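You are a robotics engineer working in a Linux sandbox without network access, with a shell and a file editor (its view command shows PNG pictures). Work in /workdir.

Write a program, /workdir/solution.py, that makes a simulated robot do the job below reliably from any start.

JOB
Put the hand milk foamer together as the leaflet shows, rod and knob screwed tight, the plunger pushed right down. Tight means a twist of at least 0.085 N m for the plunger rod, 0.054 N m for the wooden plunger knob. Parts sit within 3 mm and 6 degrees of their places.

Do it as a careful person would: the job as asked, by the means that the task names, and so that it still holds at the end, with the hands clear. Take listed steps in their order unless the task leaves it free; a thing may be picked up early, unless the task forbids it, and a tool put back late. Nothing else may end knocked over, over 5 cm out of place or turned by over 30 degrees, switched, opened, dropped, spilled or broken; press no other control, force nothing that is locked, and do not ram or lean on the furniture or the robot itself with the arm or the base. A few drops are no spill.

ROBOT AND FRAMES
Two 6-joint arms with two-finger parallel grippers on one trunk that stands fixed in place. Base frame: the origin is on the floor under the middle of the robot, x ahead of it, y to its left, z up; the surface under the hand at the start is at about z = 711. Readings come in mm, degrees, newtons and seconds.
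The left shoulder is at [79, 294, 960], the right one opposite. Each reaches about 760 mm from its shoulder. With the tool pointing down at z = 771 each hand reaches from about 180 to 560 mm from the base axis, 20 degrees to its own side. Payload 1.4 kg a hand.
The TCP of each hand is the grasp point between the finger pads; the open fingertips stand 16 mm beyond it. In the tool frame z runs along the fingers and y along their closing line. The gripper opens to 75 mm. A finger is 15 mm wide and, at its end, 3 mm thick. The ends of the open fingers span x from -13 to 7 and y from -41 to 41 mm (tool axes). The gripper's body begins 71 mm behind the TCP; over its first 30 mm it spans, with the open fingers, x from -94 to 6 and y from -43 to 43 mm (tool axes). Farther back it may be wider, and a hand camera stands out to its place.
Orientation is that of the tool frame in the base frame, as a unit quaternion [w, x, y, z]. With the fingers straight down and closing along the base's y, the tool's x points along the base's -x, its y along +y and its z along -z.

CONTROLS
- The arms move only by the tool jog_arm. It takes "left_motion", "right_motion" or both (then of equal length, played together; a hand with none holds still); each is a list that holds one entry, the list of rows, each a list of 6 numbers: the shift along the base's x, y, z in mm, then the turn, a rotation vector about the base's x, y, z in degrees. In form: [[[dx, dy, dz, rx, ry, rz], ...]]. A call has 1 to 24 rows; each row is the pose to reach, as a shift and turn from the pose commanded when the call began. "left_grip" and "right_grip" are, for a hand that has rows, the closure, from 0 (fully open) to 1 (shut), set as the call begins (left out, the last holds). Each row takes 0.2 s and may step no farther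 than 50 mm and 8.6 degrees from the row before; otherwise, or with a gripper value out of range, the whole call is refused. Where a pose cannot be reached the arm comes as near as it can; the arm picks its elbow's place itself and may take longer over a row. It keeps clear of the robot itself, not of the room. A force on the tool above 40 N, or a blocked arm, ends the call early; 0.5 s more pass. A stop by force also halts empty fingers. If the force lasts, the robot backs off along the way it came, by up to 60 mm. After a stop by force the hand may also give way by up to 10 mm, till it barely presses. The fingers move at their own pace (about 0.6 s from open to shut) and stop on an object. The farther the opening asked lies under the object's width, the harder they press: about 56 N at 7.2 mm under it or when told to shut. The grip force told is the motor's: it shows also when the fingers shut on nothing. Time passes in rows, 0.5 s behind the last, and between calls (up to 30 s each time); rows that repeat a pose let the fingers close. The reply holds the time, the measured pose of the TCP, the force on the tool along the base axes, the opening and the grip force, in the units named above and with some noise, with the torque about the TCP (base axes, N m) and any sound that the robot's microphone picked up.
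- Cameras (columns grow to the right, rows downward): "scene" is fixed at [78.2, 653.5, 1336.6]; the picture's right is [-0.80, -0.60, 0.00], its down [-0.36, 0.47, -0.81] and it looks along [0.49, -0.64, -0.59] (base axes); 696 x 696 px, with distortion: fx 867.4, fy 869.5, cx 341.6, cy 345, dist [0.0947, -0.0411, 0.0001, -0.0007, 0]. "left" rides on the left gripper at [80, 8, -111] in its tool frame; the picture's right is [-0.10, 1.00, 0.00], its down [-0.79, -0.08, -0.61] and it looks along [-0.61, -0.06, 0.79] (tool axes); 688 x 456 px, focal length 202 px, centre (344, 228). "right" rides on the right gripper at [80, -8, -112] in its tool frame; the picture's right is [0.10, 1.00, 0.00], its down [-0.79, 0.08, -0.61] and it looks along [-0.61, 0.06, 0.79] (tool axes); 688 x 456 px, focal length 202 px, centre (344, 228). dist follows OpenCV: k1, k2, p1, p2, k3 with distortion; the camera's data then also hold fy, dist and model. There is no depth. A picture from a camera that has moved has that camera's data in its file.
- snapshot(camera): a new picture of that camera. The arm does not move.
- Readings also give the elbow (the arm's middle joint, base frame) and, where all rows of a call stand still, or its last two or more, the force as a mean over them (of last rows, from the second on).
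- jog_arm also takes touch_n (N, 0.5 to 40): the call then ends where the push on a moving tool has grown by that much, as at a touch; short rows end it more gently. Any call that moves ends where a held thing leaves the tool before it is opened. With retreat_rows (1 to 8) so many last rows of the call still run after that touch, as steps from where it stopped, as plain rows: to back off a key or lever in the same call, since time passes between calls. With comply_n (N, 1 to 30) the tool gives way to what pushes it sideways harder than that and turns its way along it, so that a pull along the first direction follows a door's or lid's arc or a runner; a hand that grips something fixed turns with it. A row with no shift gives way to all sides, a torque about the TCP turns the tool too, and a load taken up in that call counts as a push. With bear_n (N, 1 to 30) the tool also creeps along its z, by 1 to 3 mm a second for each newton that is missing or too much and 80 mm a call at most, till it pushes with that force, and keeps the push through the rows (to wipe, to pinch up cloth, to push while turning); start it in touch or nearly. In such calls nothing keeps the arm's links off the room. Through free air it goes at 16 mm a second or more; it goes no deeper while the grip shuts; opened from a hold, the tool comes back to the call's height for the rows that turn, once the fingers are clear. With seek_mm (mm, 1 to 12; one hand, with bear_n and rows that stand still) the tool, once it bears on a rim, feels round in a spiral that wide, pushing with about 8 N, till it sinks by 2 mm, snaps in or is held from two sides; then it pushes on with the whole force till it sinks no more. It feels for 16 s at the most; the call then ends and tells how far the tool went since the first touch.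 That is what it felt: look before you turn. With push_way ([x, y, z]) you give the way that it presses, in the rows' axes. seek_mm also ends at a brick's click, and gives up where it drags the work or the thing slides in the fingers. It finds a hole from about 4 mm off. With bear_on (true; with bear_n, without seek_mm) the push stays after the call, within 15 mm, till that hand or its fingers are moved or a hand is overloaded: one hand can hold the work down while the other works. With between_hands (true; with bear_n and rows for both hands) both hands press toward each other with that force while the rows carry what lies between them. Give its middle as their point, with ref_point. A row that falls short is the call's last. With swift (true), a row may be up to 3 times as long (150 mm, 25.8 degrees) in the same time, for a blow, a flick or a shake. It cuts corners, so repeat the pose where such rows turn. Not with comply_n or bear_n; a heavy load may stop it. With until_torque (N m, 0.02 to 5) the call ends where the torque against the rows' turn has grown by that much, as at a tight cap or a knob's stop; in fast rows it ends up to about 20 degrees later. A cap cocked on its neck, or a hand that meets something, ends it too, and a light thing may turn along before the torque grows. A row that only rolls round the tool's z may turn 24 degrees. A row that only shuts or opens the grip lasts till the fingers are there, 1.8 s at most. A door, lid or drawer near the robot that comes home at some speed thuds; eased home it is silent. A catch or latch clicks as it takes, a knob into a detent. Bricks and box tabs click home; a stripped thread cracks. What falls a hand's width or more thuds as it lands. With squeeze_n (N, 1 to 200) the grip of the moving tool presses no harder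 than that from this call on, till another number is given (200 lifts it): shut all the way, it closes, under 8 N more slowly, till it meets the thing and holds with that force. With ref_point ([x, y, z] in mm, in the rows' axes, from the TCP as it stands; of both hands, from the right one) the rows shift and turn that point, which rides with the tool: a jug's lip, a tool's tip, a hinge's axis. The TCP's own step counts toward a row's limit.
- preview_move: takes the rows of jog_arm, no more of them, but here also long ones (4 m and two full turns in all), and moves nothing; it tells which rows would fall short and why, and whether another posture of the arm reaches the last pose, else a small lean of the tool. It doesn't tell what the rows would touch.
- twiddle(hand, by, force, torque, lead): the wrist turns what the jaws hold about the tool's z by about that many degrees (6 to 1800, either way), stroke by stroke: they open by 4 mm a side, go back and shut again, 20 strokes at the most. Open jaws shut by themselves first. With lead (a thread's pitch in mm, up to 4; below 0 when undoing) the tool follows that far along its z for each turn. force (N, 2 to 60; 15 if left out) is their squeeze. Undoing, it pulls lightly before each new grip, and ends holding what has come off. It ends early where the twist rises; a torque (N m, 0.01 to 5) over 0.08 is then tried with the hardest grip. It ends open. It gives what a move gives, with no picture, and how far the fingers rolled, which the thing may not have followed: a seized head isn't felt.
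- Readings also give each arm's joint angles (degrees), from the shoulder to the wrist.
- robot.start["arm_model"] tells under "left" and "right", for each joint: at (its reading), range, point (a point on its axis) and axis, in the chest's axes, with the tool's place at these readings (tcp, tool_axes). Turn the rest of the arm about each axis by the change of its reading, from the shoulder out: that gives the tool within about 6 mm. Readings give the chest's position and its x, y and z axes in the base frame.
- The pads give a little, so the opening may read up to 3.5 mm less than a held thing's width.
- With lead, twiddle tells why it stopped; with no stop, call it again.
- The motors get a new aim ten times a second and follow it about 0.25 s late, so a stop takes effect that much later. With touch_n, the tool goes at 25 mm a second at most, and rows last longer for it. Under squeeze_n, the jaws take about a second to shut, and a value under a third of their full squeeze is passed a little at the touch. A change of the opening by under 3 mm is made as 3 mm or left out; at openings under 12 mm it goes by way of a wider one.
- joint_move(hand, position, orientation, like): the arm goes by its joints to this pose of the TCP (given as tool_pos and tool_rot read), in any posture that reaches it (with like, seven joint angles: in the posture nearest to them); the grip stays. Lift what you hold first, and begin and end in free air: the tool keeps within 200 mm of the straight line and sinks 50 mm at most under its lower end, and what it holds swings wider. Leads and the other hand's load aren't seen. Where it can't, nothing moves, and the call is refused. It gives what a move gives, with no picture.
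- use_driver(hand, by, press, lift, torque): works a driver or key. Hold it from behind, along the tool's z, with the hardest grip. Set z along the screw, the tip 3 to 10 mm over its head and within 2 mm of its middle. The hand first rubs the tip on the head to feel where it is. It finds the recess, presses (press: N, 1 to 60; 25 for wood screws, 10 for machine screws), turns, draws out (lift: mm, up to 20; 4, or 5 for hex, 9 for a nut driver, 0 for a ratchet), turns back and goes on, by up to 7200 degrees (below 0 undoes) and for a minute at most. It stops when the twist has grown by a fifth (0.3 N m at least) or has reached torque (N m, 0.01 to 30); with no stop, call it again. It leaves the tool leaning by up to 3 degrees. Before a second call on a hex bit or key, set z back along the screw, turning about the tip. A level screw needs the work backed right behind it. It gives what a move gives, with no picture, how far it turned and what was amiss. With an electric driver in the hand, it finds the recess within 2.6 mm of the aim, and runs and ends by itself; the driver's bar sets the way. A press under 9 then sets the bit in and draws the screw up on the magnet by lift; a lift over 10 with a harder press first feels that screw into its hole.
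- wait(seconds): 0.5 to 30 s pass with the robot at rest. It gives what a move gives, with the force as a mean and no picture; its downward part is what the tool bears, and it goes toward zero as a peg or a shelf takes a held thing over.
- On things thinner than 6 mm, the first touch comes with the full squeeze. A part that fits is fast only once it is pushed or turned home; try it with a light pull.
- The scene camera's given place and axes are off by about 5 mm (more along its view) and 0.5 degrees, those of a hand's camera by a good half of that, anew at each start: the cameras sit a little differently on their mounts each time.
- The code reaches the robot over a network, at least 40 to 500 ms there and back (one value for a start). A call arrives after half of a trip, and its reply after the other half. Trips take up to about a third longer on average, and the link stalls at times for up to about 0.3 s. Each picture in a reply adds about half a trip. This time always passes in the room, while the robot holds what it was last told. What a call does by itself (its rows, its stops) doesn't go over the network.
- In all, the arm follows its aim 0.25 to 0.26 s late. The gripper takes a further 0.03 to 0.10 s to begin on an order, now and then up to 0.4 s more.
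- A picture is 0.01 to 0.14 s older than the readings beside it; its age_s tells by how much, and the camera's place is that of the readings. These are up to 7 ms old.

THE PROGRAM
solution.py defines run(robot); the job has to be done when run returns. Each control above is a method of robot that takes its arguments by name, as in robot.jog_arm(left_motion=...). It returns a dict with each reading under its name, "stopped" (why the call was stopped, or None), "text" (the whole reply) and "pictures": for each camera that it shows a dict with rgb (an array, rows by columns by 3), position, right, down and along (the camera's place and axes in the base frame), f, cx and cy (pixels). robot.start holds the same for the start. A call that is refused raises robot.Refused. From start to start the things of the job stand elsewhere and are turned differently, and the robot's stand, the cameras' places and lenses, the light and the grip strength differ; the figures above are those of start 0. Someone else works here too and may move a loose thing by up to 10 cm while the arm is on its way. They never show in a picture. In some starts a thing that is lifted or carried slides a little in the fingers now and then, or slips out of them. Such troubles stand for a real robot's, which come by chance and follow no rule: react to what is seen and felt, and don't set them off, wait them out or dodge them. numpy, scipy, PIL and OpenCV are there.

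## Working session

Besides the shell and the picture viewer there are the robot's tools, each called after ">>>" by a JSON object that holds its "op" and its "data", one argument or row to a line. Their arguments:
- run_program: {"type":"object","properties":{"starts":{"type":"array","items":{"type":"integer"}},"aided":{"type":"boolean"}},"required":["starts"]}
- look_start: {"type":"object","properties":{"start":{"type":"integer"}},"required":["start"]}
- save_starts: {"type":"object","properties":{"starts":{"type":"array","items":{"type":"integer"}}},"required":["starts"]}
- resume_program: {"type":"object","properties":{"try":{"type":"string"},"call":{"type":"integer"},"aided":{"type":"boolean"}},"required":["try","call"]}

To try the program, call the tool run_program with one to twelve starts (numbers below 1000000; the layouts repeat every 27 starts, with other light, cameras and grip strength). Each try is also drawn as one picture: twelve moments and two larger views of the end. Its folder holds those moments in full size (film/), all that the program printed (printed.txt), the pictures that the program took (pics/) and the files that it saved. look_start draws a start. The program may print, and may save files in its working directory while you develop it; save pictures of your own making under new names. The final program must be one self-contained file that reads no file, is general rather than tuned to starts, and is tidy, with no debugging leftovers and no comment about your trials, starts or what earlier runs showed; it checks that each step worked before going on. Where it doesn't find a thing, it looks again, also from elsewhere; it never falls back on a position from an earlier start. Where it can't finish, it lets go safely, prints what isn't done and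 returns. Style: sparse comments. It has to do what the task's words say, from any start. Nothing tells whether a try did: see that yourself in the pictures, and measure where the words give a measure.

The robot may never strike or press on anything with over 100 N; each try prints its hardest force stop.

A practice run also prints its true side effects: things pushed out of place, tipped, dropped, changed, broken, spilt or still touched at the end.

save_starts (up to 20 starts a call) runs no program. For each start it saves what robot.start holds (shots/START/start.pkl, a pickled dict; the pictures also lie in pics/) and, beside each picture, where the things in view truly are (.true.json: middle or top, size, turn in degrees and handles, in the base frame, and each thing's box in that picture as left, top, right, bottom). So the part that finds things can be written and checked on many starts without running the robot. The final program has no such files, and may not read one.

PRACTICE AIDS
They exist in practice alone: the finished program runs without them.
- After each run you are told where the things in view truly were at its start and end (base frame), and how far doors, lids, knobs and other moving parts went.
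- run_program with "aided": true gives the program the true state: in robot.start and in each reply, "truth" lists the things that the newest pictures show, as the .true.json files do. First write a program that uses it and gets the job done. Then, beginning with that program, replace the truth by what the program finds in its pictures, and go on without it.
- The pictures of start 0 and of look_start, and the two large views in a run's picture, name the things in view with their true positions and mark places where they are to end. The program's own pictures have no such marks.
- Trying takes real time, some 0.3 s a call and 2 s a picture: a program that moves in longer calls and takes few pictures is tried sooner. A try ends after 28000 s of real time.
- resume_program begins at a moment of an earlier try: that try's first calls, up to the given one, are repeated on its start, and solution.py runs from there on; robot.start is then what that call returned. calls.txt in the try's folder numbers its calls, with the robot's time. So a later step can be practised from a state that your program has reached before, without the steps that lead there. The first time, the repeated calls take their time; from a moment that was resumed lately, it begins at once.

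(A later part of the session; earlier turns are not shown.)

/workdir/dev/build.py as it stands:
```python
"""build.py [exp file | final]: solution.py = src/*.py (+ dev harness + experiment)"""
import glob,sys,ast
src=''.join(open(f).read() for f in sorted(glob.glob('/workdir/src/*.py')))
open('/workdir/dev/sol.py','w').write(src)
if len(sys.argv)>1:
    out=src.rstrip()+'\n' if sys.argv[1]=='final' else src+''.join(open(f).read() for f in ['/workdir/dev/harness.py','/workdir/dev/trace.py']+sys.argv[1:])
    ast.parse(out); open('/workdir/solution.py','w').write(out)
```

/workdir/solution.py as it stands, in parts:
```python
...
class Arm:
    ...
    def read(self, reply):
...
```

```bash
cd /workdir; cat src/g_job.py
```

```text
# ---------------------------------------------------------------- the job

# What goes on what: the heights of the target's mouth and of the seat, the play at the mouth and in the seat.
Fit = collections.namedtuple('Fit', 'target mouth seat play slack')
FITS = {
    'beaker': Fit('holder', 40, 5, 1.6, 0.8),
    'black disc': Fit('plate', 37, 8.7, 1.1, 0.12),
    'spacer': Fit('plate', 37, 13.7, 1.1, 0.12),
    'red disc': Fit('plate', 37, 23.7, 1.1, 0.12),
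    'rod': Fit('plate', 37, 35, 1.1, 0.1),
    'plate': Fit('beaker', 115, 5, 1.6, 1.0),
    'lid': Fit('rod', 133, 73.3, 1.1, 0.25),
    'knob': Fit('rod', 133, 130, 1.1, 0.05),
}
# The turn that runs a thread down, with some to spare, and the part's height when it is home.
THREADS = {'rod': (2400, 29), 'knob': (2300, 125)}
REACH = {0: 440, 15: 490, 30: 550, 45: 610}


class Job:
    def __init__(self, robot):
        self.world = World(robot)
        self.finder = Finder(self.world)
        self.hands = Hands(self.world, self.finder)
        self.turned, self.rod_tight = {'rod': 0, 'knob': 0}, False

    def free_spots(self, body):
        """Places on the table where a thing fits, its present one first, and the gap that each leaves round it."""
        w, edge = self.world, max(body.shape.radius, 20) + 5
        spots = box_points(np.arange(w.front + edge, w.back - edge, 8), np.arange(w.left_end - edge, -430, -6), [TABLE])
        spots = np.vstack([[*body.point()[:2], TABLE], spots])
        gap = w.gaps(body, spots)
        gap[0] *= not self.overhangs(body, 3)
        return spots, gap

    def overhangs(self, body, by=9):
        return body.shape.radius - self.world.inside(body.point()) > by

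    @staticmethod
    def best_spots(spots, merit):
        chosen = []
        while len(chosen) < 12 and merit.max() > -np.inf:
            chosen.append(Errand(spots[merit.argmax()], (0, 22), []))
            merit = np.where(norm(spots - chosen[-1].goal, axis=1) > 35, merit, -np.inf)
        return chosen

    def shoulder_distances(self, spots):
        return np.array([norm((spots - arm.shoulder)[:, :2], axis=1) for arm in self.world.arms])

    def work_spots(self, body, guests, later, stay):
        """Where to build on a thing: under a hand that can turn there, within reach of the guests that go on it, and
        not in the way to these or to the things taken later. stay is the merit of leaving it where it is."""
        w = self.world
        spots, gap = self.free_spots(body)
        far = self.shoulder_distances(spots)
        near, height = far.min(0), 120 if body is w['holder'] else 40
        merit = np.minimum(gap, 45) / 3 - np.maximum(near - 400, 0) / 6 - np.maximum(330 - near, 0) / 6
        merit -= np.maximum(body.shape.radius + 16 - w.inside(spots), 0) / 3
        merit += stay * (norm(spots - spots[0], axis=1) < (1 if stay > 0 else 30))
        merit[(gap < 8) | (near > 470)] = -np.inf
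        for shape, T in w.fixtures.values():
            room = np.min([shape.distance(carry(inverse(T), spots + h * UP)) for h in (200, 330)], 0)
            merit -= np.maximum(130 - room, 0) / 2
        if body is not w['holder']:
            merit -= np.maximum(150 - norm(spots - w['holder'].point(), axis=1), 0) / 6
            merit -= 14 * (self.shoulder_distances(w['holder'].point()[None])[far.argmin(0), 0] > 610)
        keep = np.flatnonzero(merit > -np.inf)
        hand = np.vstack([PALM_SKIN[::2], *both_fingers(FINGER_SKIN[::3], 60)])
        for name in guests + later:
            best = np.full(len(keep), -25.0)
            for way in self.hands.ways(w[name])[:60] if w[name].root().known else ():
                X = carry(way.pose, hand)
                room = np.maximum(norm(X[:, None, :2] - spots[keep, :2], axis=2) - body.shape.radius,
                                  X[:, 2:] - TABLE - height).min(0)
                stretch = np.clip(far[w.arms.index(way.arm), keep] - REACH[way.pitch] + 60, 0, 60) * (name in guests)
                best = np.maximum(best, way.merit - 1.2 * np.maximum(25 - room, 0) - stretch / 4)
            merit[keep] += best
        return self.best_spots(spots, merit)

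    def relay_spots(self, body):
        spots, gap = self.free_spots(body)
        merit = np.minimum(gap, 50) - self.shoulder_distances(spots).max(0) / 2
        return self.best_spots(spots, np.where(gap > 10, merit, -np.inf))

    def station(self, name, guests, later, stay=12):
        """Puts a thing where it can be built on."""
        body, hands = self.world[name], self.hands
        self.finder.find(body)
        spots = self.work_spots(body, guests, later, stay)
        if not spots:
            raise Trouble(f'there is no room to build on the {name}')
        if not hands.held and norm(spots[0].goal - body.point()) < 5:
            return
        spots += self.relay_spots(body)
        if not hands.held:
            hands.take(body, spots)
        hands.set_down(spots)
        if self.shoulder_distances(body.point()[None]).min() > 475:
            raise Trouble(f'the {name} is still too far away')

    def fetch(self, body, errand):
        """Brings a thing over its goal, by way of the table where no one grip will do. False if that fails."""
        hands = self.hands
        for _ in range(2):
            if not hands.held:
                self.finder.find(body)
                hands.take(body, [errand] + self.relay_spots(body))
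            if hands.bring(errand):
                return True
            hands.set_down(self.relay_spots(body))
        return False

    def fit(self, name):
        w, hands, fit = self.world, self.hands, FITS[name]
        body, target = w[name], w[fit.target]
        seated = target, frame(fit.seat * UP), [fit.slack, fit.slack, 0.3, 0.15, 0.15, 1]
        self.finder.find(target)
        # What has left the fingers right over its seat may have fallen into place.
        if body.parent is None and norm(body.seen_from(target)[:2]) < 15:
            body.put(*seated)
            target.jolt(3)
        if body.parent is target:
            return self.finder.confirm_seat(body)
        if hands.held is body and self.overhangs(target.root()):
            hands.set_down(self.relay_spots(body))
        if hands.held is not body and (hands.held or self.overhangs(target.root())):
            self.station(target.root().name, [name], [], -100)
        mates = [b for b in w.group(target.root()) if b.name != 'handle']
        if not self.fetch(body, Errand(target.point(fit.mouth), (fit.seat - fit.mouth, 18), mates)):
            self.station(target.root().name, [name], [], -100)
            raise Trouble(f'the {name} could not be brought to the {target.name}')
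        above = max(2.5, 1.5 - hands.way.low)
        self.finder.confirm(hands.way.arm, target)
        hands.enter(target, fit)
        if name not in THREADS and hands.lower(target, fit.seat + above + 8 * (name == 'lid'), fit.slack + 0.3) > 8:
            hands.withdraw(target, fit)
        if name == 'lid':
            hands.lower(w['beaker'], 107.3 + above, None)
        body.put(*seated)
        hands.let_go()
        target.jolt(1)
        self.finder.confirm_seat(body)

    def reach_round(self, name, low, width):
        """Puts an open hand round a part; first moves the work if no hand can turn it where it stands."""
        part = self.world[name]
        self.finder.find(part)
        sweep = None if self.hands.held or self.overhangs(part.root()) else self.hands.sweep(part, low, width, (0, 15))
        if sweep is None:
            self.station(part.root().name, [], [], -100)
            raise Trouble(f'there was no room to turn the {name}')
        self.hands.go_round(sweep)
        return sweep

    def turn(self, sweep, press, angle):
        part, name = sweep.part, sweep.part.name
        angle, twist = self.hands.stroke(sweep, press, angle)
        self.turned[name] += angle
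        total, home = THREADS[name]
        height = np.interp(self.turned[name], [0, total - 150], [FITS[name].seat, home])
        part.put(part.parent, frame(height * UP), part.play)
        self.finder.confirm(sweep.arm, part)
        if self.overhangs(part.root()):
            raise Trouble(f'the {part.root().name} has crept to the edge of the table')
        return angle, twist

    def run_down(self, sweep):
        name = sweep.part.name
        while self.turned[name] < THREADS[name][0]:
            self.turn(sweep, 7, max(THREADS[name][0] - self.turned[name] + 5, 110))

    def tighten(self, sweep, presses, twist):
        """Turns a part, pressed down, till what it is screwed to slips on its base; that slip limits the twist.
        The press grows within the given range for as long as the twist is not met."""
        name, total, met = sweep.part.name, 0, 0
        for count in range(10):
            angle, felt = self.turn(sweep, np.interp(count - met, (2, 9), presses), 70)
            total, met = total + angle, met + (felt > twist)
            if met >= 2 and total > 130:
                return
        self.turned[name] = THREADS[name][0] - 400
        raise Trouble(f'the {name} is not tight')

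    def screw_rod(self):
        shaft = self.reach_round('rod', 84, 6.2)
        self.run_down(shaft)
        foot = self.hands.sweep(shaft.part, 14, 14, (-20,))
        if foot:
            self.hands.go_round(foot)
            self.tighten(foot, (28, 33), 0.105)
            self.rod_tight = True
        else:
            # The fingers slip on the thin shaft; the rest of the twist comes later, through the knob.
            self.tighten(shaft, (18, 22), 0.045)

    def screw_knob(self):
        sweep = self.reach_round('knob', 5, 26.7)
        self.run_down(sweep)
        self.tighten(sweep, *(((18, 23), 0.075) if self.rod_tight else ((22, 25), 0.1)))
        self.hands.open_and_rise(sweep.arm, opened(sweep.width))
        self.finder.confirm_seat(sweep.part)

    def leave(self):
        if self.hands.held:
            self.hands.set_down(self.relay_spots(self.hands.held))
        for arm in self.world.arms:
            self.world.park(arm)

    def steps(self):
        stack = ['black disc', 'spacer', 'red disc', 'rod']
        return [
            ('finding the parts', self.finder.survey),
            ('setting out the holder', self.station, 'holder', ['beaker', 'lid', 'knob'], ['plate'] + stack),
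            ('the beaker in the holder', self.fit, 'beaker'),
            ('setting out the foot plate', self.station, 'plate', stack, []),
            *((f'the {name} on the stud', self.fit, name) for name in stack),
            ('screwing the rod tight', self.screw_rod),
            ('the plunger in the beaker', self.fit, 'plate'),
            ('the lid over the rod', self.fit, 'lid'),
            ('the knob on the rod', self.fit, 'knob'),
            ('screwing the knob tight', self.screw_knob),
        ]

    def attempt(self, step, *args):
        """Tries a step several times. Gives what went wrong last, or None if it worked."""
        troubles = []
        while len(troubles) < 9 and (len(troubles) < 4 or len(set(troubles[-4:])) > 1):
            try:
                if self.hands.held:
                    self.hands.check_grip(0.5)
                return step(*args)
            except (Trouble, self.world.robot.Refused) as error:
                troubles.append(str(error))
                print('Setback:', error)
        return troubles[-1]


def run(robot):
    job = Job(robot)
    steps = job.steps()
    for number, (_, step, *args) in enumerate(steps):
        trouble = job.attempt(step, *args)
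        if trouble:
            print(f'Giving up: {trouble}. Not done:', '; '.join(label for label, *_ in steps[number:]))
            break
    else:
        print('The foamer is put together.')
    if job.attempt(job.leave):
        print('The hands could not be taken clear.')
```

```bash
cd /workdir; python3 dev/build.py; cat dev/fakeall.sh; nproc; free -g; time bash dev/fakeall.sh; tail -30 /tmp/f1.txt /tmp/f2.txt
```

```text
cd /workdir; (python3 dev/fake.py 0,1,2,3,4,5,6,7,8,9,10,11,12,13 > /tmp/f1.txt 2>&1 &  python3 dev/fake.py 14,15,16,17,18,19,20,21,22,23,24,25,26 > /tmp/f2.txt 2>&1; wait); cat /tmp/f1.txt /tmp/f2.txt
2
               total        used        free      shared  buff/cache   available
Mem:               3           0           3           0           0           3
Swap:              0           0           0
0 holH:L30/32 >(469,182) bea:L15/34 bla:L0/30 spa:L0/35 red:L15/28 rod:L45/29 ~l210p0 ~l110p20 pla:L30/32 lid:L15/34 kno:L45/29 ~l210p0 [3838.    0. 2796. 1977.] [31s]
1 holH:R45/32 >(479,-397) bea:L30/32 >(468,-27) bea:R15/34 pla:R30/26 >(464,-270) bla:R30/21 spa:R30/30 red:R0/24 rod:R45/29 ~r210p0 ~r60p20 pla:R30/32 lid:L15/34 >(468,13) lid:R15/34 kno:R15/34 ~r210p0 [4940.    0. 2275.  728.] [30s]
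2 holH:R30/32 >(437,-373) bea:L15/33 >(418,2) bea:R15/34 pla:R15/30 >(414,-258) bla:R0/29 spa:R0/33 red:R0/30 rod:R45/27 ~r210p0 ~r60p20 pla:R30/32 lid:R45/29 kno:R15/34 ~r210p0 [4556.    0. 2129.  737.] [30s]
3 bea:L15/34 bla:R45/23 spa:L0/32 red:L30/26 rod:L30/32 ~l210p0 ~l40p20 pla:L30/32 lid:L15/33 kno:L30/32 ~l180p15 [2746.    0. 1495.  686.] [20s]
4 holH:R45/32 >(479,-391) bea:L45/29 >(596,-3) bea:R45/28 pla:R30/29 >(464,-258) bla:R15/24 spa:L15/33 >(458,0) spa:R15/33 red:R0/27 rod:R45/28 ~r210p0 ~r60p20 pla:R30/32 lid:R45/29 kno:R15/31 ~r210p0 [5007.    0. 2823.  898.] [28s]
5 holH:R45/32 >(437,-359) bea:L30/32 >(546,34) bea:R45/29 bla:L0/29 spa:L15/34 red:L30/26 rod:L45/29 ~l210p0 ~l60p20 pla:R45/29 lid:L0/37 >(418,141) lid:R30/32 kno:R15/34 ~r210p0 [4523.    0. 2800.  710.] [28s]
6 holH:L45/29 >(471,-91) bea:L30/32 bla:L0/28 spa:L0/35 red:L30/26 rod:L45/29 ~l210p0 ~l50p20 pla:L45/29 lid:L45/29 kno:R30/30 ~r180p15 [3870.    0. 2044.  663.] [25s]
7 hol:L45/18 >(471,-229) bea:L45/29 >(572,-3) bea:R45/28 bla:L0/30 spa:L30/32 red:L30/26 rod:L45/25 ~l210p0 ~l50p20 pla:R45/25 lid:L30/29 >(580,1) lid:R45/29 kno:R15/33 ~r210p0 [4183.    0. 1671.  667.] [25s]
8 holH:L15/36 >(435,230) bea:L15/34 pla:L0/31 >(372,136) bla:L0/30 spa:L0/34 red:L15/27 rod:L30/32 ~l210p0 ~l50p20 pla:L30/32 lid:L45/28 kno:L30/32 ~l210p0 [2786.    0. 1458.  693.] [29s]
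9 holH:R45/32 >(421,-425) bea:L30/32 >(418,4) bea:R15/33 pla:R30/32 >(422,-274) bla:R0/31 spa:R30/32 red:R0/30 rod:R45/24 ~r210p0 ~r50p20 pla:R30/32 lid:R45/24 kno:R0/28 ~r210p0 [5323.    0. 3126.  695.] [31s]
10 holH:R45/31 >(387,-341) bea:L30/32 >(520,52) bea:R30/30 pla:R15/32 >(452,-424) bla:R0/29 spa:R30/31 red:R0/31 rod:R30/30 EDGE-24 ~r210p0 ~r40p20 pla:R15/32 lid:R45/28 kno:R15/34 ~r210p0 [6894.  291. 5127. 3075.] [51s]
11 holH:L15/36 >(479,256) bea:L45/29 pla:L30/31 >(464,366) bla:L0/28 spa:L0/37 red:L30/26 rod:L45/29 ~l210p0 ~l60p20 pla:L30/32 lid:L15/34 kno:L45/29 ~l210p0 [4572.    0. 3048. 2097.] [28s]
12 holH:L15/37 >(371,308) bea:L15/33 bla:L0/31 spa:L0/35 red:L15/29 rod:L30/32 ~l210p0 ~l70p20 pla:L15/33 lid:L0/32 kno:L30/31 ~l210p0 [3117.    0. 1629.  651.] [33s]
13 holH:R45/32 >(429,-337) bea:L30/32 >(458,2) bea:R15/33 pla:R45/28 >(414,-426) bla:R0/30 EDGE5 spa:R0/36 EDGE5 red:R0/29 rod:R30/32 ~r210p0 ~r40p20 pla:R15/32 lid:R45/29 kno:R0/31 ~r210p0 [6374.  144. 4748. 3313.] [45s]
14 holH:R30/33 >(437,-421) bea:R45/29 pla:R15/33 >(414,-282) bla:R0/29 spa:L15/34 >(408,0) spa:R0/36 red:R0/29 rod:R30/31 ~r210p0 ~r60p20 pla:R30/32 lid:R45/29 kno:R15/34 ~r210p0 [5013.    0. 2554.  723.] [33s]
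15 holH:R45/31 >(429,-383) bea:L30/32 >(418,-1) bea:R15/34 bla:L30/26 spa:L0/35 red:R15/24 rod:L45/29 ~l210p0 ~l50p20 pla:R30/32 lid:R45/25 kno:R45/28 ~r210p0 [4588.    0. 2906.  681.] [30s]
16 holH:L30/35 >(379,30) bea:L15/33 pla:R15/17 >(380,-382) bla:R30/26 spa:R45/27 red:R0/30 rod:R30/30 ~r210p0 ~r210p20 pla:R30/32 lid:L15/34 kno:R15/34 ~l210p0 [5130.    0. 3194. 1990.] [42s]
17 holH:R45/30 >(421,-427) bea:R45/21 pla:R0/35 >(414,-288) bla:R0/30 spa:R30/32 red:R0/30 rod:R30/29 ~r210p0 ~r50p20 pla:R30/32 lid:R30/32 kno:R0/30 ~r210p0 [4611.    0. 2945.  695.] [30s]
18 holH:R15/36 >(379,98) bea:L15/34 bla:R0/30 spa:R0/22 red:R0/30 rod:R15/33 ~r210p0 ~r30p20 pla:L30/32 lid:L0/29 kno:R30/32 ~l210p0 [3259.    0. 2243.  892.] [37s]
19 holH:L45/30 >(421,258) bea:L30/32 bla:L30/26 EDGE0 spa:L30/32 EDGE0 red:R30/26 rod:R30/32 ~l210p0 ~l30p20 pla:L15/32 lid:L0/31 kno:L45/29 ~l210p0 [3462.   48. 1605.  706.] [27s]
20 holH:R45/29 >(437,-347) bea:L15/33 >(529,118) bea:R45/28 pla:R0/32 >(414,-250) bla:R0/29 spa:R30/32 red:R0/29 rod:R30/32 ~r210p0 ~r60p20 pla:R30/32 lid:R45/29 kno:R15/32 ~r210p0 [4727.    0. 2623.  704.] [27s]
21 holH:R30/34 >(387,-423) bea:R45/28 bla:R0/30 spa:L0/35 red:R0/29 rod:R45/28 ~l210p0 ~l50p20 pla:R15/32 lid:R30/32 kno:R15/33 ~r210p0 [4261.    0. 2946.  703.] [30s]
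22 holH:R45/32 >(387,-427) bea:R45/22 pla:R0/35 >(364,-270) bla:R0/31 spa:R0/29 red:R0/31 rod:R30/31 ~r210p0 ~r60p20 pla:R15/32 lid:R30/32 kno:R30/28 ~r210p0 [4833.    0. 3563.  671.] [40s]
23 holH:R45/27 >(437,-309) bea:L30/32 >(418,-131) bea:R0/35 bla:L0/31 spa:L15/34 red:L15/28 rod:L30/32 ~l210p0 ~l60p20 pla:R45/29 lid:L0/37 >(418,173) lid:R30/30 kno:R15/34 ~r210p0 [4741.    0. 3103.  725.] [27s]
24 holH:R45/27 >(429,-391) bea:L15/34 >(418,-39) bea:R15/34 pla:R15/34 >(414,-252) bla:R15/28 spa:L45/28 red:R0/30 rod:R30/32 ~r210p0 ~r70p20 pla:R30/32 lid:R45/29 kno:R15/34 ~r210p0 [4856.    0. 2082.  706.] [27s]
25 holH:R45/31 >(479,-321) bea:L45/29 >(468,96) bea:R30/32 pla:R45/29 >(472,-428) bla:R30/26 spa:R45/26 red:R15/28 rod:R45/29 EDGE-93 ~r210p0 ~NONE pla:R30/32 lid:L0/36 >(468,137) lid:R45/29 kno:R15/32 ~r210p0 [7006.  530. 4753. 2886.] [40s]
26 holH:R45/12 >(479,-329) bea:L30/32 >(468,46) bea:R30/31 pla:R45/25 >(464,-244) bla:R0/21 spa:R45/28 red:R0/29 rod:R45/27 ~r210p0 ~r60p20 pla:R30/32 lid:L0/36 >(468,87) lid:R30/32 kno:R15/31 ~r210p0 [4818.    0. 2614.  686.] [31s]
real	7m13.186s
user	14m5.733s
sys	0m2.153s
tail: option used in invalid context -- 3
```

```bash
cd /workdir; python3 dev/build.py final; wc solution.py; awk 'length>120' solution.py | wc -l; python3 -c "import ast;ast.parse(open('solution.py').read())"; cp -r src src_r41
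```

```text
 1959 12616 98930 solution.py
0
```

>>> {"op": "run_program", "data": {
  "starts": [189,191,193,196,198,199,200,202,203]
}}

```text
start 189: the program ran to its end; ended at 1134 s after 652 calls; force stops 0; side effects: none; picture: runs/041_start189/film.png
truly, at the start (base frame, mm): copper beaker holder middle [563.0, 164.0, 758.0], turned -8.0 degrees; foamer beaker middle [513.0, 299.0, 768.0], turned 4.0 degrees; plunger foot plate middle [420.0, 278.0, 729.0], turned 51.0 degrees; black mesh disc middle [422.0, 25.0, 735.0], turned -89.0 degrees; blue spacer middle [409.0, 109.0, 716.0], turned -12.0 degrees; red mesh disc middle [423.0, -67.0, 735.0], turned -89.0 degrees; copper foamer lid middle [520.0, 59.0, 724.0], turned -79.0 degrees; plunger rod middle [565.0, -12.0, 783.0], turned -90.0 degrees; wooden plunger knob middle [467.0, -151.0, 723.0], turned -9.0 degrees; disc rest middle [423.0, -21.0, 726.0], turned -89.0 degrees; rod stand middle [565.0, -12.0, 722.0], turned -90.0 degrees; pebble middle [588.0, -160.0, 797.0], turned -70.0 degrees; pebble middle [574.0, -142.0, 798.0], turned 42.0 degrees; pebble middle [610.0, -168.0, 797.0], turned -75.0 degrees; pebble middle [574.0, -119.0, 798.0], turned -61.0 degrees; pebble middle [632.0, -160.0, 798.0], turned -47.0 degrees
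truly, at the end (base frame, mm): copper beaker holder middle [477.0, 169.0, 758.0], turned -50.0 degrees; foamer beaker middle [466.0, 182.0, 774.0], turned -22.0 degrees; black mesh disc middle [465.0, 182.0, 732.0], turned 145.0 degrees; red mesh disc middle [465.0, 183.0, 747.0], turned 121.0 degrees; copper foamer lid middle [465.0, 183.0, 836.0], turned -83.0 degrees; plunger rod middle [464.0, 183.0, 816.0], turned 4.0 degrees; wooden plunger knob middle [464.0, 183.0, 887.0], turned 105.0 degrees; pebble middle [588.0, -160.0, 797.0], turned -70.0 degrees; pebble middle [574.0, -142.0, 798.0], turned 42.0 degrees; pebble middle [610.0, -168.0, 797.0], turned -75.0 degrees; pebble middle [574.0, -119.0, 798.0], turned -61.0 degrees; bamboo plant middle [630.0, -137.0, 1018.0], turned -80.0 degrees; pebble middle [632.0, -160.0, 798.0], turned -47.0 degrees; pebble middle [588.0, -100.0, 797.0], turned -4.0 degrees
The foamer is put together.

start 191: the program ran to its end; ended at 1143 s after 665 calls; force stops 0; side effects: none; picture: runs/041_start191/film.png
truly, at the start (base frame, mm): copper beaker holder middle [538.0, 85.0, 758.0], turned 172.0 degrees; foamer beaker middle [560.0, 194.0, 768.0], turned -95.0 degrees; plunger foot plate middle [433.0, 84.0, 729.0], turned -92.0 degrees; black mesh disc middle [475.0, -85.0, 735.0], turned -91.0 degrees; blue spacer middle [409.0, -133.0, 716.0], turned -97.0 degrees; red mesh disc middle [473.0, -177.0, 735.0], turned -91.0 degrees; copper foamer lid middle [443.0, 183.0, 724.0], turned -123.0 degrees; plunger rod middle [600.0, -99.0, 783.0], turned -113.0 degrees; wooden plunger knob middle [491.0, -269.0, 723.0], turned -62.0 degrees; pebble middle [574.0, -242.0, 798.0],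 turned 42.0 degrees; pebble middle [588.0, -260.0, 797.0], turned -70.0 degrees; pebble middle [574.0, -219.0, 798.0], turned -61.0 degrees; pebble middle [610.0, -268.0, 797.0], turned -75.0 degrees; bamboo plant middle [630.0, -237.0, 1018.0], turned -80.0 degrees; pebble middle [588.0, -200.0, 797.0], turned -4.0 degrees
truly, at the end (base frame, mm): copper beaker holder middle [427.0, -358.0, 758.0], turned 105.0 degrees; foamer beaker middle [431.0, -374.0, 774.0], turned 157.0 degrees; plunger foot plate middle [432.0, -373.0, 739.0], turned 11.0 degrees; black mesh disc middle [432.0, -373.0, 732.0], turned -56.0 degrees; blue spacer middle [432.0, -372.0, 740.0], turned 32.0 degrees; red mesh disc middle [431.0, -373.0, 747.0], turned -51.0 degrees; copper foamer lid middle [432.0, -373.0, 836.0], turned 158.0 degrees; plunger rod middle [432.0, -373.0, 816.0], turned -45.0 degrees; wooden plunger knob middle [432.0, -373.0, 887.0], turned 7.0 degrees; pebble middle [574.0, -242.0, 798.0], turned 42.0 degrees; pebble middle [588.0, -260.0, 797.0], turned -70.0 degrees; pebble middle [574.0, -219.0, 798.0], turned -61.0 degrees; pebble middle [610.0, -268.0, 797.0], turned -75.0 degrees; bamboo plant middle [630.0, -237.0, 1018.0], turned -80.0 degrees; pebble middle [588.0, -200.0, 797.0], turned -4.0 degrees; disc rest middle [474.0, -131.0, 726.0], turned -91.0 degrees
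Setback: the holder is not where it was
The foamer is put together.

start 193: the program ran to its end; ended at 1529 s after 758 calls; force stops 0; side effects: none; picture: runs/041_start193/film.png
truly, at the start (base frame, mm): copper beaker holder middle [610.0, -7.0, 758.0], turned 123.0 degrees; foamer beaker middle [651.0, 181.0, 768.0], turned -67.0 degrees; plunger foot plate middle [492.0, 17.0, 729.0], turned -164.0 degrees; black mesh disc middle [479.0, -94.0, 735.0], turned -77.0 degrees; blue spacer middle [570.0, 171.0, 716.0], turned 10.0 degrees; red mesh disc middle [499.0, -184.0, 735.0], turned -77.0 degrees; copper foamer lid middle [465.0, 144.0, 724.0], turned -112.0 degrees; plunger rod middle [610.0, -111.0, 783.0], turned -88.0 degrees; wooden plunger knob middle [509.0, -274.0, 723.0], turned -167.0 degrees; disc rest middle [489.0, -139.0, 726.0], turned -77.0 degrees; pebble middle [638.0, -200.0, 797.0], turned -4.0 degrees; bamboo plant middle [680.0, -237.0, 1018.0], turned -80.0 degrees; pebble middle [660.0, -193.0, 798.0], turned -12.0 degrees; rod stand middle [610.0, -111.0, 722.0], turned -88.0 degrees; pebble middle [660.0, -268.0, 797.0], turned -75.0 degrees; pebble middle [682.0, -200.0, 798.0], turned -73.0 degrees
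truly, at the end (base frame, mm): copper beaker holder middle [472.0, -371.0, 758.0], turned 75.0 degrees; foamer beaker middle [466.0, -387.0, 774.0], turned -173.0 degrees; plunger foot plate middle [466.0, -387.0, 739.0], turned -135.0 degrees; black mesh disc middle [466.0, -387.0, 732.0], turned -111.0 degrees; blue spacer middle [466.0, -387.0, 740.0], turned -2.0 degrees; red mesh disc middle [465.0, -387.0, 747.0], turned 50.0 degrees; copper foamer lid middle [466.0, -387.0, 836.0], turned 180.0 degrees; plunger rod middle [466.0, -387.0, 816.0], turned -43.0 degrees; wooden plunger knob middle [466.0, -387.0, 887.0], turned -141.0 degrees; disc rest middle [489.0, -139.0, 726.0], turned -78.0 degrees; bamboo plant middle [680.0, -237.0, 1018.0], turned -80.0 degrees; pebble middle [638.0, -200.0, 797.0], turned -4.0 degrees; pebble middle [660.0, -193.0, 798.0], turned -12.0 degrees
Setback: the plate has crept to the edge of the table
Setback: there was no room to turn the rod
The foamer is put together.

start 196: the program ran to its end; ended at 1470 s after 657 calls; force stops 0; side effects: hf knob on the floor; picture: runs/041_start196/film.png
truly, at the start (base frame, mm): copper beaker holder middle [617.0, 137.0, 758.0], turned -4.0 degrees; foamer beaker middle [582.0, 250.0, 768.0], turned -125.0 degrees; plunger foot plate middle [481.0, 191.0, 729.0], turned 85.0 degrees; black mesh disc middle [479.0, 84.0, 735.0], turned -87.0 degrees; blue spacer middle [559.0, 64.0, 716.0], turned 146.0 degrees; red mesh disc middle [484.0, -8.0, 735.0], turned -87.0 degrees; copper foamer lid middle [478.0, 325.0, 724.0], turned 115.0 degrees; plunger rod middle [661.0, 56.0, 783.0], turned -102.0 degrees; wooden plunger knob middle [509.0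, -135.0, 723.0], turned -80.0 degrees; disc rest middle [481.0, 38.0, 726.0], turned -87.0 degrees; rod stand middle [661.0, 56.0, 722.0], turned -102.0 degrees
truly, at the end (base frame, mm): copper beaker holder middle [477.0, -235.0, 758.0], turned -47.0 degrees; foamer beaker middle [464.0, -222.0, 774.0], turned -148.0 degrees; red mesh disc middle [464.0, -221.0, 747.0], turned -24.0 degrees; copper foamer lid middle [464.0, -221.0, 836.0], turned 63.0 degrees; plunger rod middle [464.0, -221.0, 816.0], turned -126.0 degrees
Setback: the left hand was stopped on its way
Setback: the lid slipped out of the fingers
Setback: the knob cannot be seen in its place
Setback: the knob cannot be seen in its place
Setback: the knob cannot be seen in its place
Setback: the knob cannot be seen in its place
Giving up: the knob cannot be seen in its place. Not done: the knob on the rod; screwing the knob tight

start 198: the program ran to its end; ended at 1255 s after 699 calls; force stops 0; side effects: none; picture: runs/041_start198/film.png
truly, at the start (base frame, mm): copper beaker holder middle [560.0, 89.0, 758.0], turned -57.0 degrees; foamer beaker middle [597.0, 217.0, 768.0], turned -173.0 degrees; plunger foot plate middle [450.0, 76.0, 729.0], turned 5.0 degrees; black mesh disc middle [456.0, -78.0, 735.0], turned -90.0 degrees; blue spacer middle [397.0, 166.0, 716.0], turned -34.0 degrees; red mesh disc middle [456.0, -170.0, 735.0], turned -90.0 degrees; copper foamer lid middle [474.0, 223.0, 724.0], turned -80.0 degrees; plunger rod middle [585.0, -61.0, 783.0], turned -91.0 degrees; wooden plunger knob middle [450.0, -349.0, 723.0], turned 130.0 degrees; disc rest middle [456.0, -124.0, 726.0], turned -90.0 degrees; pebble middle [574.0, -169.0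, 798.0], turned -61.0 degrees; pebble middle [574.0, -192.0, 798.0], turned 42.0 degrees; pebble middle [588.0, -150.0, 797.0], turned -4.0 degrees; bamboo plant middle [630.0, -187.0, 1018.0], turned -80.0 degrees; pebble middle [588.0, -210.0, 797.0], turned -70.0 degrees; pebble middle [610.0, -143.0, 798.0], turned -12.0 degrees
truly, at the end (base frame, mm): copper beaker holder middle [410.0, -15.0, 758.0], turned -114.0 degrees; foamer beaker middle [417.0, 0.0, 774.0], turned 126.0 degrees; black mesh disc middle [417.0, -1.0, 732.0], turned -44.0 degrees; red mesh disc middle [418.0, 0.0, 747.0], turned -46.0 degrees; copper foamer lid middle [418.0, -1.0, 836.0], turned -108.0 degrees; plunger rod middle [417.0, -1.0, 816.0], turned -4.0 degrees; wooden plunger knob middle [417.0, -1.0, 887.0], turned -111.0 degrees; pebble middle [574.0, -192.0, 798.0], turned 42.0 degrees; pebble middle [588.0, -210.0, 797.0], turned -70.0 degrees; disc rest middle [456.0, -124.0, 726.0], turned -90.0 degrees; pebble middle [574.0, -169.0, 798.0], turned -61.0 degrees; pebble middle [610.0, -218.0, 797.0], turned -75.0 degrees; bamboo plant middle [630.0, -187.0, 1018.0], turned -80.0 degrees; pebble middle [588.0, -150.0, 797.0], turned -4.0 degrees; pebble middle [632.0, -210.0, 798.0], turned -47.0 degrees; pebble middle [610.0, -143.0, 798.0], turned -12.0 degrees
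The foamer is put together.

start 199: the program ran to its end; ended at 622 s after 318 calls; force stops 0; side effects: none; picture: runs/041_start199/film.png
truly, at the start (base frame, mm): copper beaker holder middle [533.0, 55.0, 758.0], turned 88.0 degrees; foamer beaker middle [539.0, 181.0, 768.0], turned 62.0 degrees; plunger foot plate middle [405.0, 88.0, 729.0], turned -90.0 degrees; black mesh disc middle [410.0, 15.0, 735.0], turned -96.0 degrees; blue spacer middle [385.0, 143.0, 716.0], turned 59.0 degrees; red mesh disc middle [401.0, -77.0, 735.0], turned -96.0 degrees; copper foamer lid middle [430.0, 219.0, 724.0], turned 28.0 degrees; plunger rod middle [531.0, -51.0, 783.0], turned -73.0 degrees; wooden plunger knob middle [421.0, -179.0, 723.0], turned 63.0 degrees; disc rest middle [406.0, -31.0, 726.0], turned -96.0 degrees; pebble middle [524.0, -192.0, 798.0], turned 42.0 degrees; bamboo plant middle [580.0, -187.0, 1018.0], turned -80.0 degrees; pebble middle [538.0, -210.0, 797.0], turned -70.0 degrees; pebble middle [560.0, -143.0, 798.0], turned -12.0 degrees; pebble middle [560.0, -218.0, 797.0], turned -75.0 degrees; pebble middle [582.0, -150.0, 798.0], turned -73.0 degrees
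truly, at the end (base frame, mm): copper beaker holder middle [391.0, -334.0, 758.0], turned 41.0 degrees; foamer beaker middle [379.0, -345.0, 774.0], turned 2.0 degrees; plunger foot plate middle [445.0, -429.0, 729.0], turned -177.0 degrees; black mesh disc middle [445.0, -430.0, 722.0], turned 177.0 degrees; blue spacer middle [393.0, 137.0, 720.0], turned 53.0 degrees; red mesh disc middle [401.0, -77.0, 735.0], turned -96.0 degrees; copper foamer lid middle [430.0, 219.0, 724.0], turned 28.0 degrees; plunger rod middle [531.0, -51.0, 783.0], turned -73.0 degrees; wooden plunger knob middle [421.0, -179.0, 723.0], turned 63.0 degrees; pebble middle [524.0, -192.0, 798.0], turned 42.0 degrees; pebble middle [538.0, -210.0, 797.0], turned -70.0 degrees; pebble middle [560.0, -218.0, 797.0], turned -75.0 degrees; pebble middle [524.0, -169.0, 798.0], turned -61.0 degrees; bamboo plant middle [580.0, -187.0, 1018.0], turned -80.0 degrees; pebble middle [582.0, -210.0, 798.0], turned -47.0 degrees; pebble middle [538.0, -150.0, 797.0], turned -4.0 degrees
Setback: the right hand was stopped on its way
Setback: the spacer slipped out of the fingers
Setback: the fingers missed the spacer
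Setback: the spacer is not where it was
Setback: the fingers missed the spacer
Setback: the fingers missed the spacer
Setback: the fingers missed the spacer
Setback: the spacer stands aside
Setback: the fingers missed the spacer
Giving up: the fingers missed the spacer. Not done: the spacer on the stud; the red disc on the stud; the rod on the stud; screwing the rod tight; the plunger in the beaker; the lid over the rod; the knob on the rod; screwing the knob tight

start 200: the program ran to its end; ended at 1238 s after 692 calls; force stops 0; side effects: none; picture: runs/041_start200/film.png
truly, at the start (base frame, mm): copper beaker holder middle [542.0, 257.0, 758.0], turned -151.0 degrees; foamer beaker middle [654.0, 352.0, 768.0], turned -11.0 degrees; plunger foot plate middle [605.0, 144.0, 729.0], turned 164.0 degrees; black mesh disc middle [484.0, 62.0, 735.0], turned -91.0 degrees; blue spacer middle [486.0, 161.0, 716.0], turned -50.0 degrees; red mesh disc middle [483.0, -30.0, 735.0], turned -91.0 degrees; copper foamer lid middle [534.0, 366.0, 724.0], turned -169.0 degrees; plunger rod middle [584.0, 41.0, 783.0], turned -93.0 degrees; wooden plunger knob middle [497.0, -169.0, 723.0], turned 122.0 degrees; disc rest middle [484.0, 16.0, 726.0], turned -91.0 degrees; rod stand middle [584.0, 41.0, 722.0], turned -93.0 degrees
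truly, at the end (base frame, mm): copper beaker holder middle [473.0, 246.0, 758.0], turned -78.0 degrees; foamer beaker middle [468.0, 263.0, 774.0], turned -50.0 degrees; black mesh disc middle [468.0, 262.0, 732.0], turned 113.0 degrees; red mesh disc middle [468.0, 262.0, 747.0], turned 114.0 degrees; copper foamer lid middle [468.0, 263.0, 836.0], turned 179.0 degrees; plunger rod middle [468.0, 262.0, 816.0], turned 34.0 degrees; wooden plunger knob middle [468.0, 262.0, 887.0], turned -112.0 degrees
Setback: the lid stands aside
The foamer is put together.

start 202: the program ran to its end; ended at 1386 s after 792 calls; force stops 0; side effects: none; picture: runs/041_start202/film.png
truly, at the start (base frame, mm): copper beaker holder middle [564.0, 43.0, 758.0], turned 128.0 degrees; foamer beaker middle [597.0, 165.0, 768.0], turned -113.0 degrees; plunger foot plate middle [453.0, 99.0, 729.0], turned -70.0 degrees; black mesh disc middle [446.0, -127.0, 735.0], turned -91.0 degrees; blue spacer middle [389.0, -37.0, 716.0], turned 132.0 degrees; red mesh disc middle [444.0, -219.0, 735.0], turned -91.0 degrees; copper foamer lid middle [451.0, 193.0, 724.0], turned 92.0 degrees; plunger rod middle [523.0, -64.0, 783.0], turned -111.0 degrees; wooden plunger knob middle [514.0, -379.0, 723.0], turned -89.0 degrees; disc rest middle [445.0, -173.0, 726.0], turned -91.0 degrees; rod stand middle [523.0, -64.0, 722.0], turned -111.0 degrees; pebble middle [574.0, -219.0, 798.0], turned -61.0 degrees; pebble middle [588.0, -200.0, 797.0], turned -4.0 degrees; pebble middle [574.0, -242.0, 798.0], turned 42.0 degrees; bamboo plant middle [630.0, -237.0, 1018.0], turned -80.0 degrees; pebble middle [610.0, -193.0, 798.0], turned -12.0 degrees
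truly, at the end (base frame, mm): copper beaker holder middle [424.0, -319.0, 758.0], turned 81.0 degrees; foamer beaker middle [420.0, -336.0, 773.0], turned 133.0 degrees; black mesh disc middle [420.0, -337.0, 732.0], turned -48.0 degrees; blue spacer middle [420.0, -336.0, 740.0], turned -136.0 degrees; red mesh disc middle [420.0, -336.0, 747.0], turned -80.0 degrees; copper foamer lid middle [420.0, -336.0, 836.0], turned 9.0 degrees; plunger rod middle [420.0, -336.0, 816.0], turned -23.0 degrees; wooden plunger knob middle [420.0, -336.0, 887.0], turned -45.0 degrees; disc rest middle [444.0, -173.0, 726.0], turned -93.0 degrees; pebble middle [574.0, -242.0, 798.0], turned 42.0 degrees; pebble middle [588.0, -260.0, 797.0], turned -70.0 degrees; pebble middle [574.0, -219.0, 798.0], turned -61.0 degrees; pebble middle [610.0, -268.0, 797.0], turned -75.0 degrees; bamboo plant middle [630.0, -237.0, 1018.0], turned -80.0 degrees; pebble middle [588.0, -200.0, 797.0], turned -4.0 degrees; pebble middle [632.0, -260.0, 798.0], turned -47.0 degrees
Setback: the beaker stands aside
Setback: the plate has crept to the edge of the table
Setback: there was no room to turn the rod
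The foamer is put together.

start 203: the program ran to its end; ended at 257 s after 76 calls; force stops 0; side effects: none; picture: runs/041_start203/film.png
truly, at the start (base frame, mm): copper beaker holder middle [563.0, -23.0, 758.0], turned -176.0 degrees; foamer beaker middle [445.0, 202.0, 768.0], turned 57.0 degrees; plunger foot plate middle [441.0, 41.0, 729.0], turned 85.0 degrees; black mesh disc middle [426.0, -94.0, 735.0], turned -92.0 degrees; blue spacer middle [558.0, 200.0, 716.0], turned -3.0 degrees; red mesh disc middle [423.0, -186.0, 735.0], turned -92.0 degrees; copper foamer lid middle [558.0, 101.0, 724.0], turned 174.0 degrees; plunger rod middle [561.0, -109.0, 783.0], turned -87.0 degrees; wooden plunger knob middle [478.0, -310.0, 723.0], turned 108.0 degrees; disc rest middle [424.0, -140.0, 726.0], turned -92.0 degrees; rod stand middle [561.0, -109.0, 722.0], turned -87.0 degrees; pebble middle [610.0, -193.0, 798.0], turned -12.0 degrees; bamboo plant middle [630.0, -237.0, 1018.0], turned -80.0 degrees; pebble middle [632.0, -200.0, 798.0], turned -73.0 degrees; pebble middle [610.0, -268.0, 797.0], turned -75.0 degrees; pebble middle [646.0, -219.0, 797.0], turned 15.0 degrees
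truly, at the end (base frame, mm): copper beaker holder middle [495.0, -43.0, 758.0], turned 163.0 degrees; foamer beaker middle [445.0, 202.0, 768.0], turned 57.0 degrees; plunger foot plate middle [441.0, 41.0, 729.0], turned 85.0 degrees; black mesh disc middle [426.0, -94.0, 735.0], turned -92.0 degrees; blue spacer middle [558.0, 200.0, 716.0], turned -3.0 degrees; red mesh disc middle [423.0, -186.0, 735.0], turned -92.0 degrees; copper foamer lid middle [558.0, 101.0, 724.0], turned 174.0 degrees; plunger rod middle [561.0, -109.0, 783.0], turned -87.0 degrees; wooden plunger knob middle [478.0, -310.0, 723.0], turned 108.0 degrees; pebble middle [574.0, -242.0, 798.0], turned 42.0 degrees; pebble middle [588.0, -260.0, 797.0], turned -70.0 degrees; pebble middle [574.0, -219.0, 798.0], turned -61.0 degrees; disc rest middle [424.0, -140.0, 726.0], turned -92.0 degrees; pebble middle [610.0, -268.0, 797.0], turned -75.0 degrees; bamboo plant middle [630.0, -237.0, 1018.0], turned -80.0 degrees; pebble middle [588.0, -200.0, 797.0], turned -4.0 degrees
Setback: the right hand was stopped on its way
Setback: the holder slipped out of the fingers
Setback: the holder stands aside
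Setback: the holder is not where it was
Setback: the holder stands aside
Setback: the holder is not where it was
Setback: the holder is not where it was
Setback: the holder is not where it was
Setback: the holder is not where it was
Giving up: the holder is not where it was. Not done: setting out the holder; the beaker in the holder; setting out the foot plate; the black disc on the stud; the spacer on the stud; the red disc on the stud; the rod on the stud; screwing the rod tight; the plunger in the beaker; the lid over the rod; the knob on the rod; screwing the knob tight
```

```bash
cd /workdir; ls runs/041_start203 runs/041_start203/pics | head -60; cat runs/041_start203/calls.txt | cut -c1-200
```

```text
runs/041_start203:
calls.txt
film
film.png
pics
printed.txt
solution.py

runs/041_start203/pics:
000_left.json
000_left.png
000_right.json
000_right.png
000_scene.json
000_scene.png
005_left.json
005_left.png
007_left.json
007_left.png
010_left.json
010_left.png
014_right.json
014_right.png
016_right.json
016_right.png
019_right.json
019_right.png
024_right.json
024_right.png
027_right.json
027_right.png
029_right.json
029_right.png
033_right.json
033_right.png
043_left.json
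043_left.png
045_left.json
045_left.png
048_left.json
048_left.png
052_right.json
052_right.png
054_right.json
054_right.png
057_right.json
057_right.png
062_right.json
062_right.png
063_right.json
063_right.png
067_right.json
067_right.png
068_right.json
068_right.png
069_right.json
069_right.png
072_right.json
072_right.png
076_right.json
1 5.5 s jog_arm
2 10.7 s jog_arm
3 10.9 s snapshot
4 15.0 s jog_arm
5 15.2 s snapshot
6 19.4 s jog_arm
7 19.6 s snapshot
8 23.8 s jog_arm
9 28.1 s jog_arm
10 28.3 s snapshot
11 32.6 s jog_arm
12 32.8 s snapshot
13 37.1 s jog_arm
14 37.3 s snapshot
15 41.4 s jog_arm
16 71.4 s jog_arm
17 74.1 s jog_arm
18 74.3 s snapshot
19 76.8 s jog_arm
20 77.0 s snapshot
21 79.5 s jog_arm
22 79.7 s snapshot
23 81.1 s jog_arm
24 83.6 s jog_arm
25 83.8 s snapshot
26 86.7 s jog_arm
27 87.8 s jog_arm
28 90.4 s jog_arm
29 96.1 s jog_arm
30 98.2 s jog_arm
31 102.7 s jog_arm
32 102.9 s snapshot
33 107.0 s jog_arm
34 107.2 s snapshot
35 111.5 s jog_arm
36 111.7 s snapshot
37 115.8 s jog_arm
38 120.2 s jog_arm
39 120.4 s snapshot
40 124.5 s jog_arm
41 124.7 s snapshot
42 129.0 s jog_arm
43 129.3 s snapshot
44 133.3 s jog_arm
45 148.2 s jog_arm
46 150.5 s jog_arm
47 150.7 s snapshot
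48 151.2 s snapshot
49 163.0 s jog_arm
50 164.9 s jog_arm
51 165.2 s snapshot
52 165.8 s snapshot
53 166.4 s snapshot
54 178.4 s jog_arm
55 178.6 s snapshot
56 191.9 s jog_arm
57 194.1 s jog_arm
58 194.3 s snapshot
59 194.8 s snapshot
60 195.6 s snapshot
61 211.7 s jog_arm
62 214.4 s jog_arm
63 214.7 s snapshot
64 215.2 s snapshot
65 215.9 s snapshot
66 231.4 s jog_arm
67 235.9 s jog_arm
68 236.1 s snapshot
69 236.6 s snapshot
70 237.3 s snapshot
71 246.1 s jog_arm
72 246.5 s snapshot
73 247.1 s snapshot
74 247.8 s snapshot
75 253.9 s jog_arm
76 257.2 s jog_arm
```

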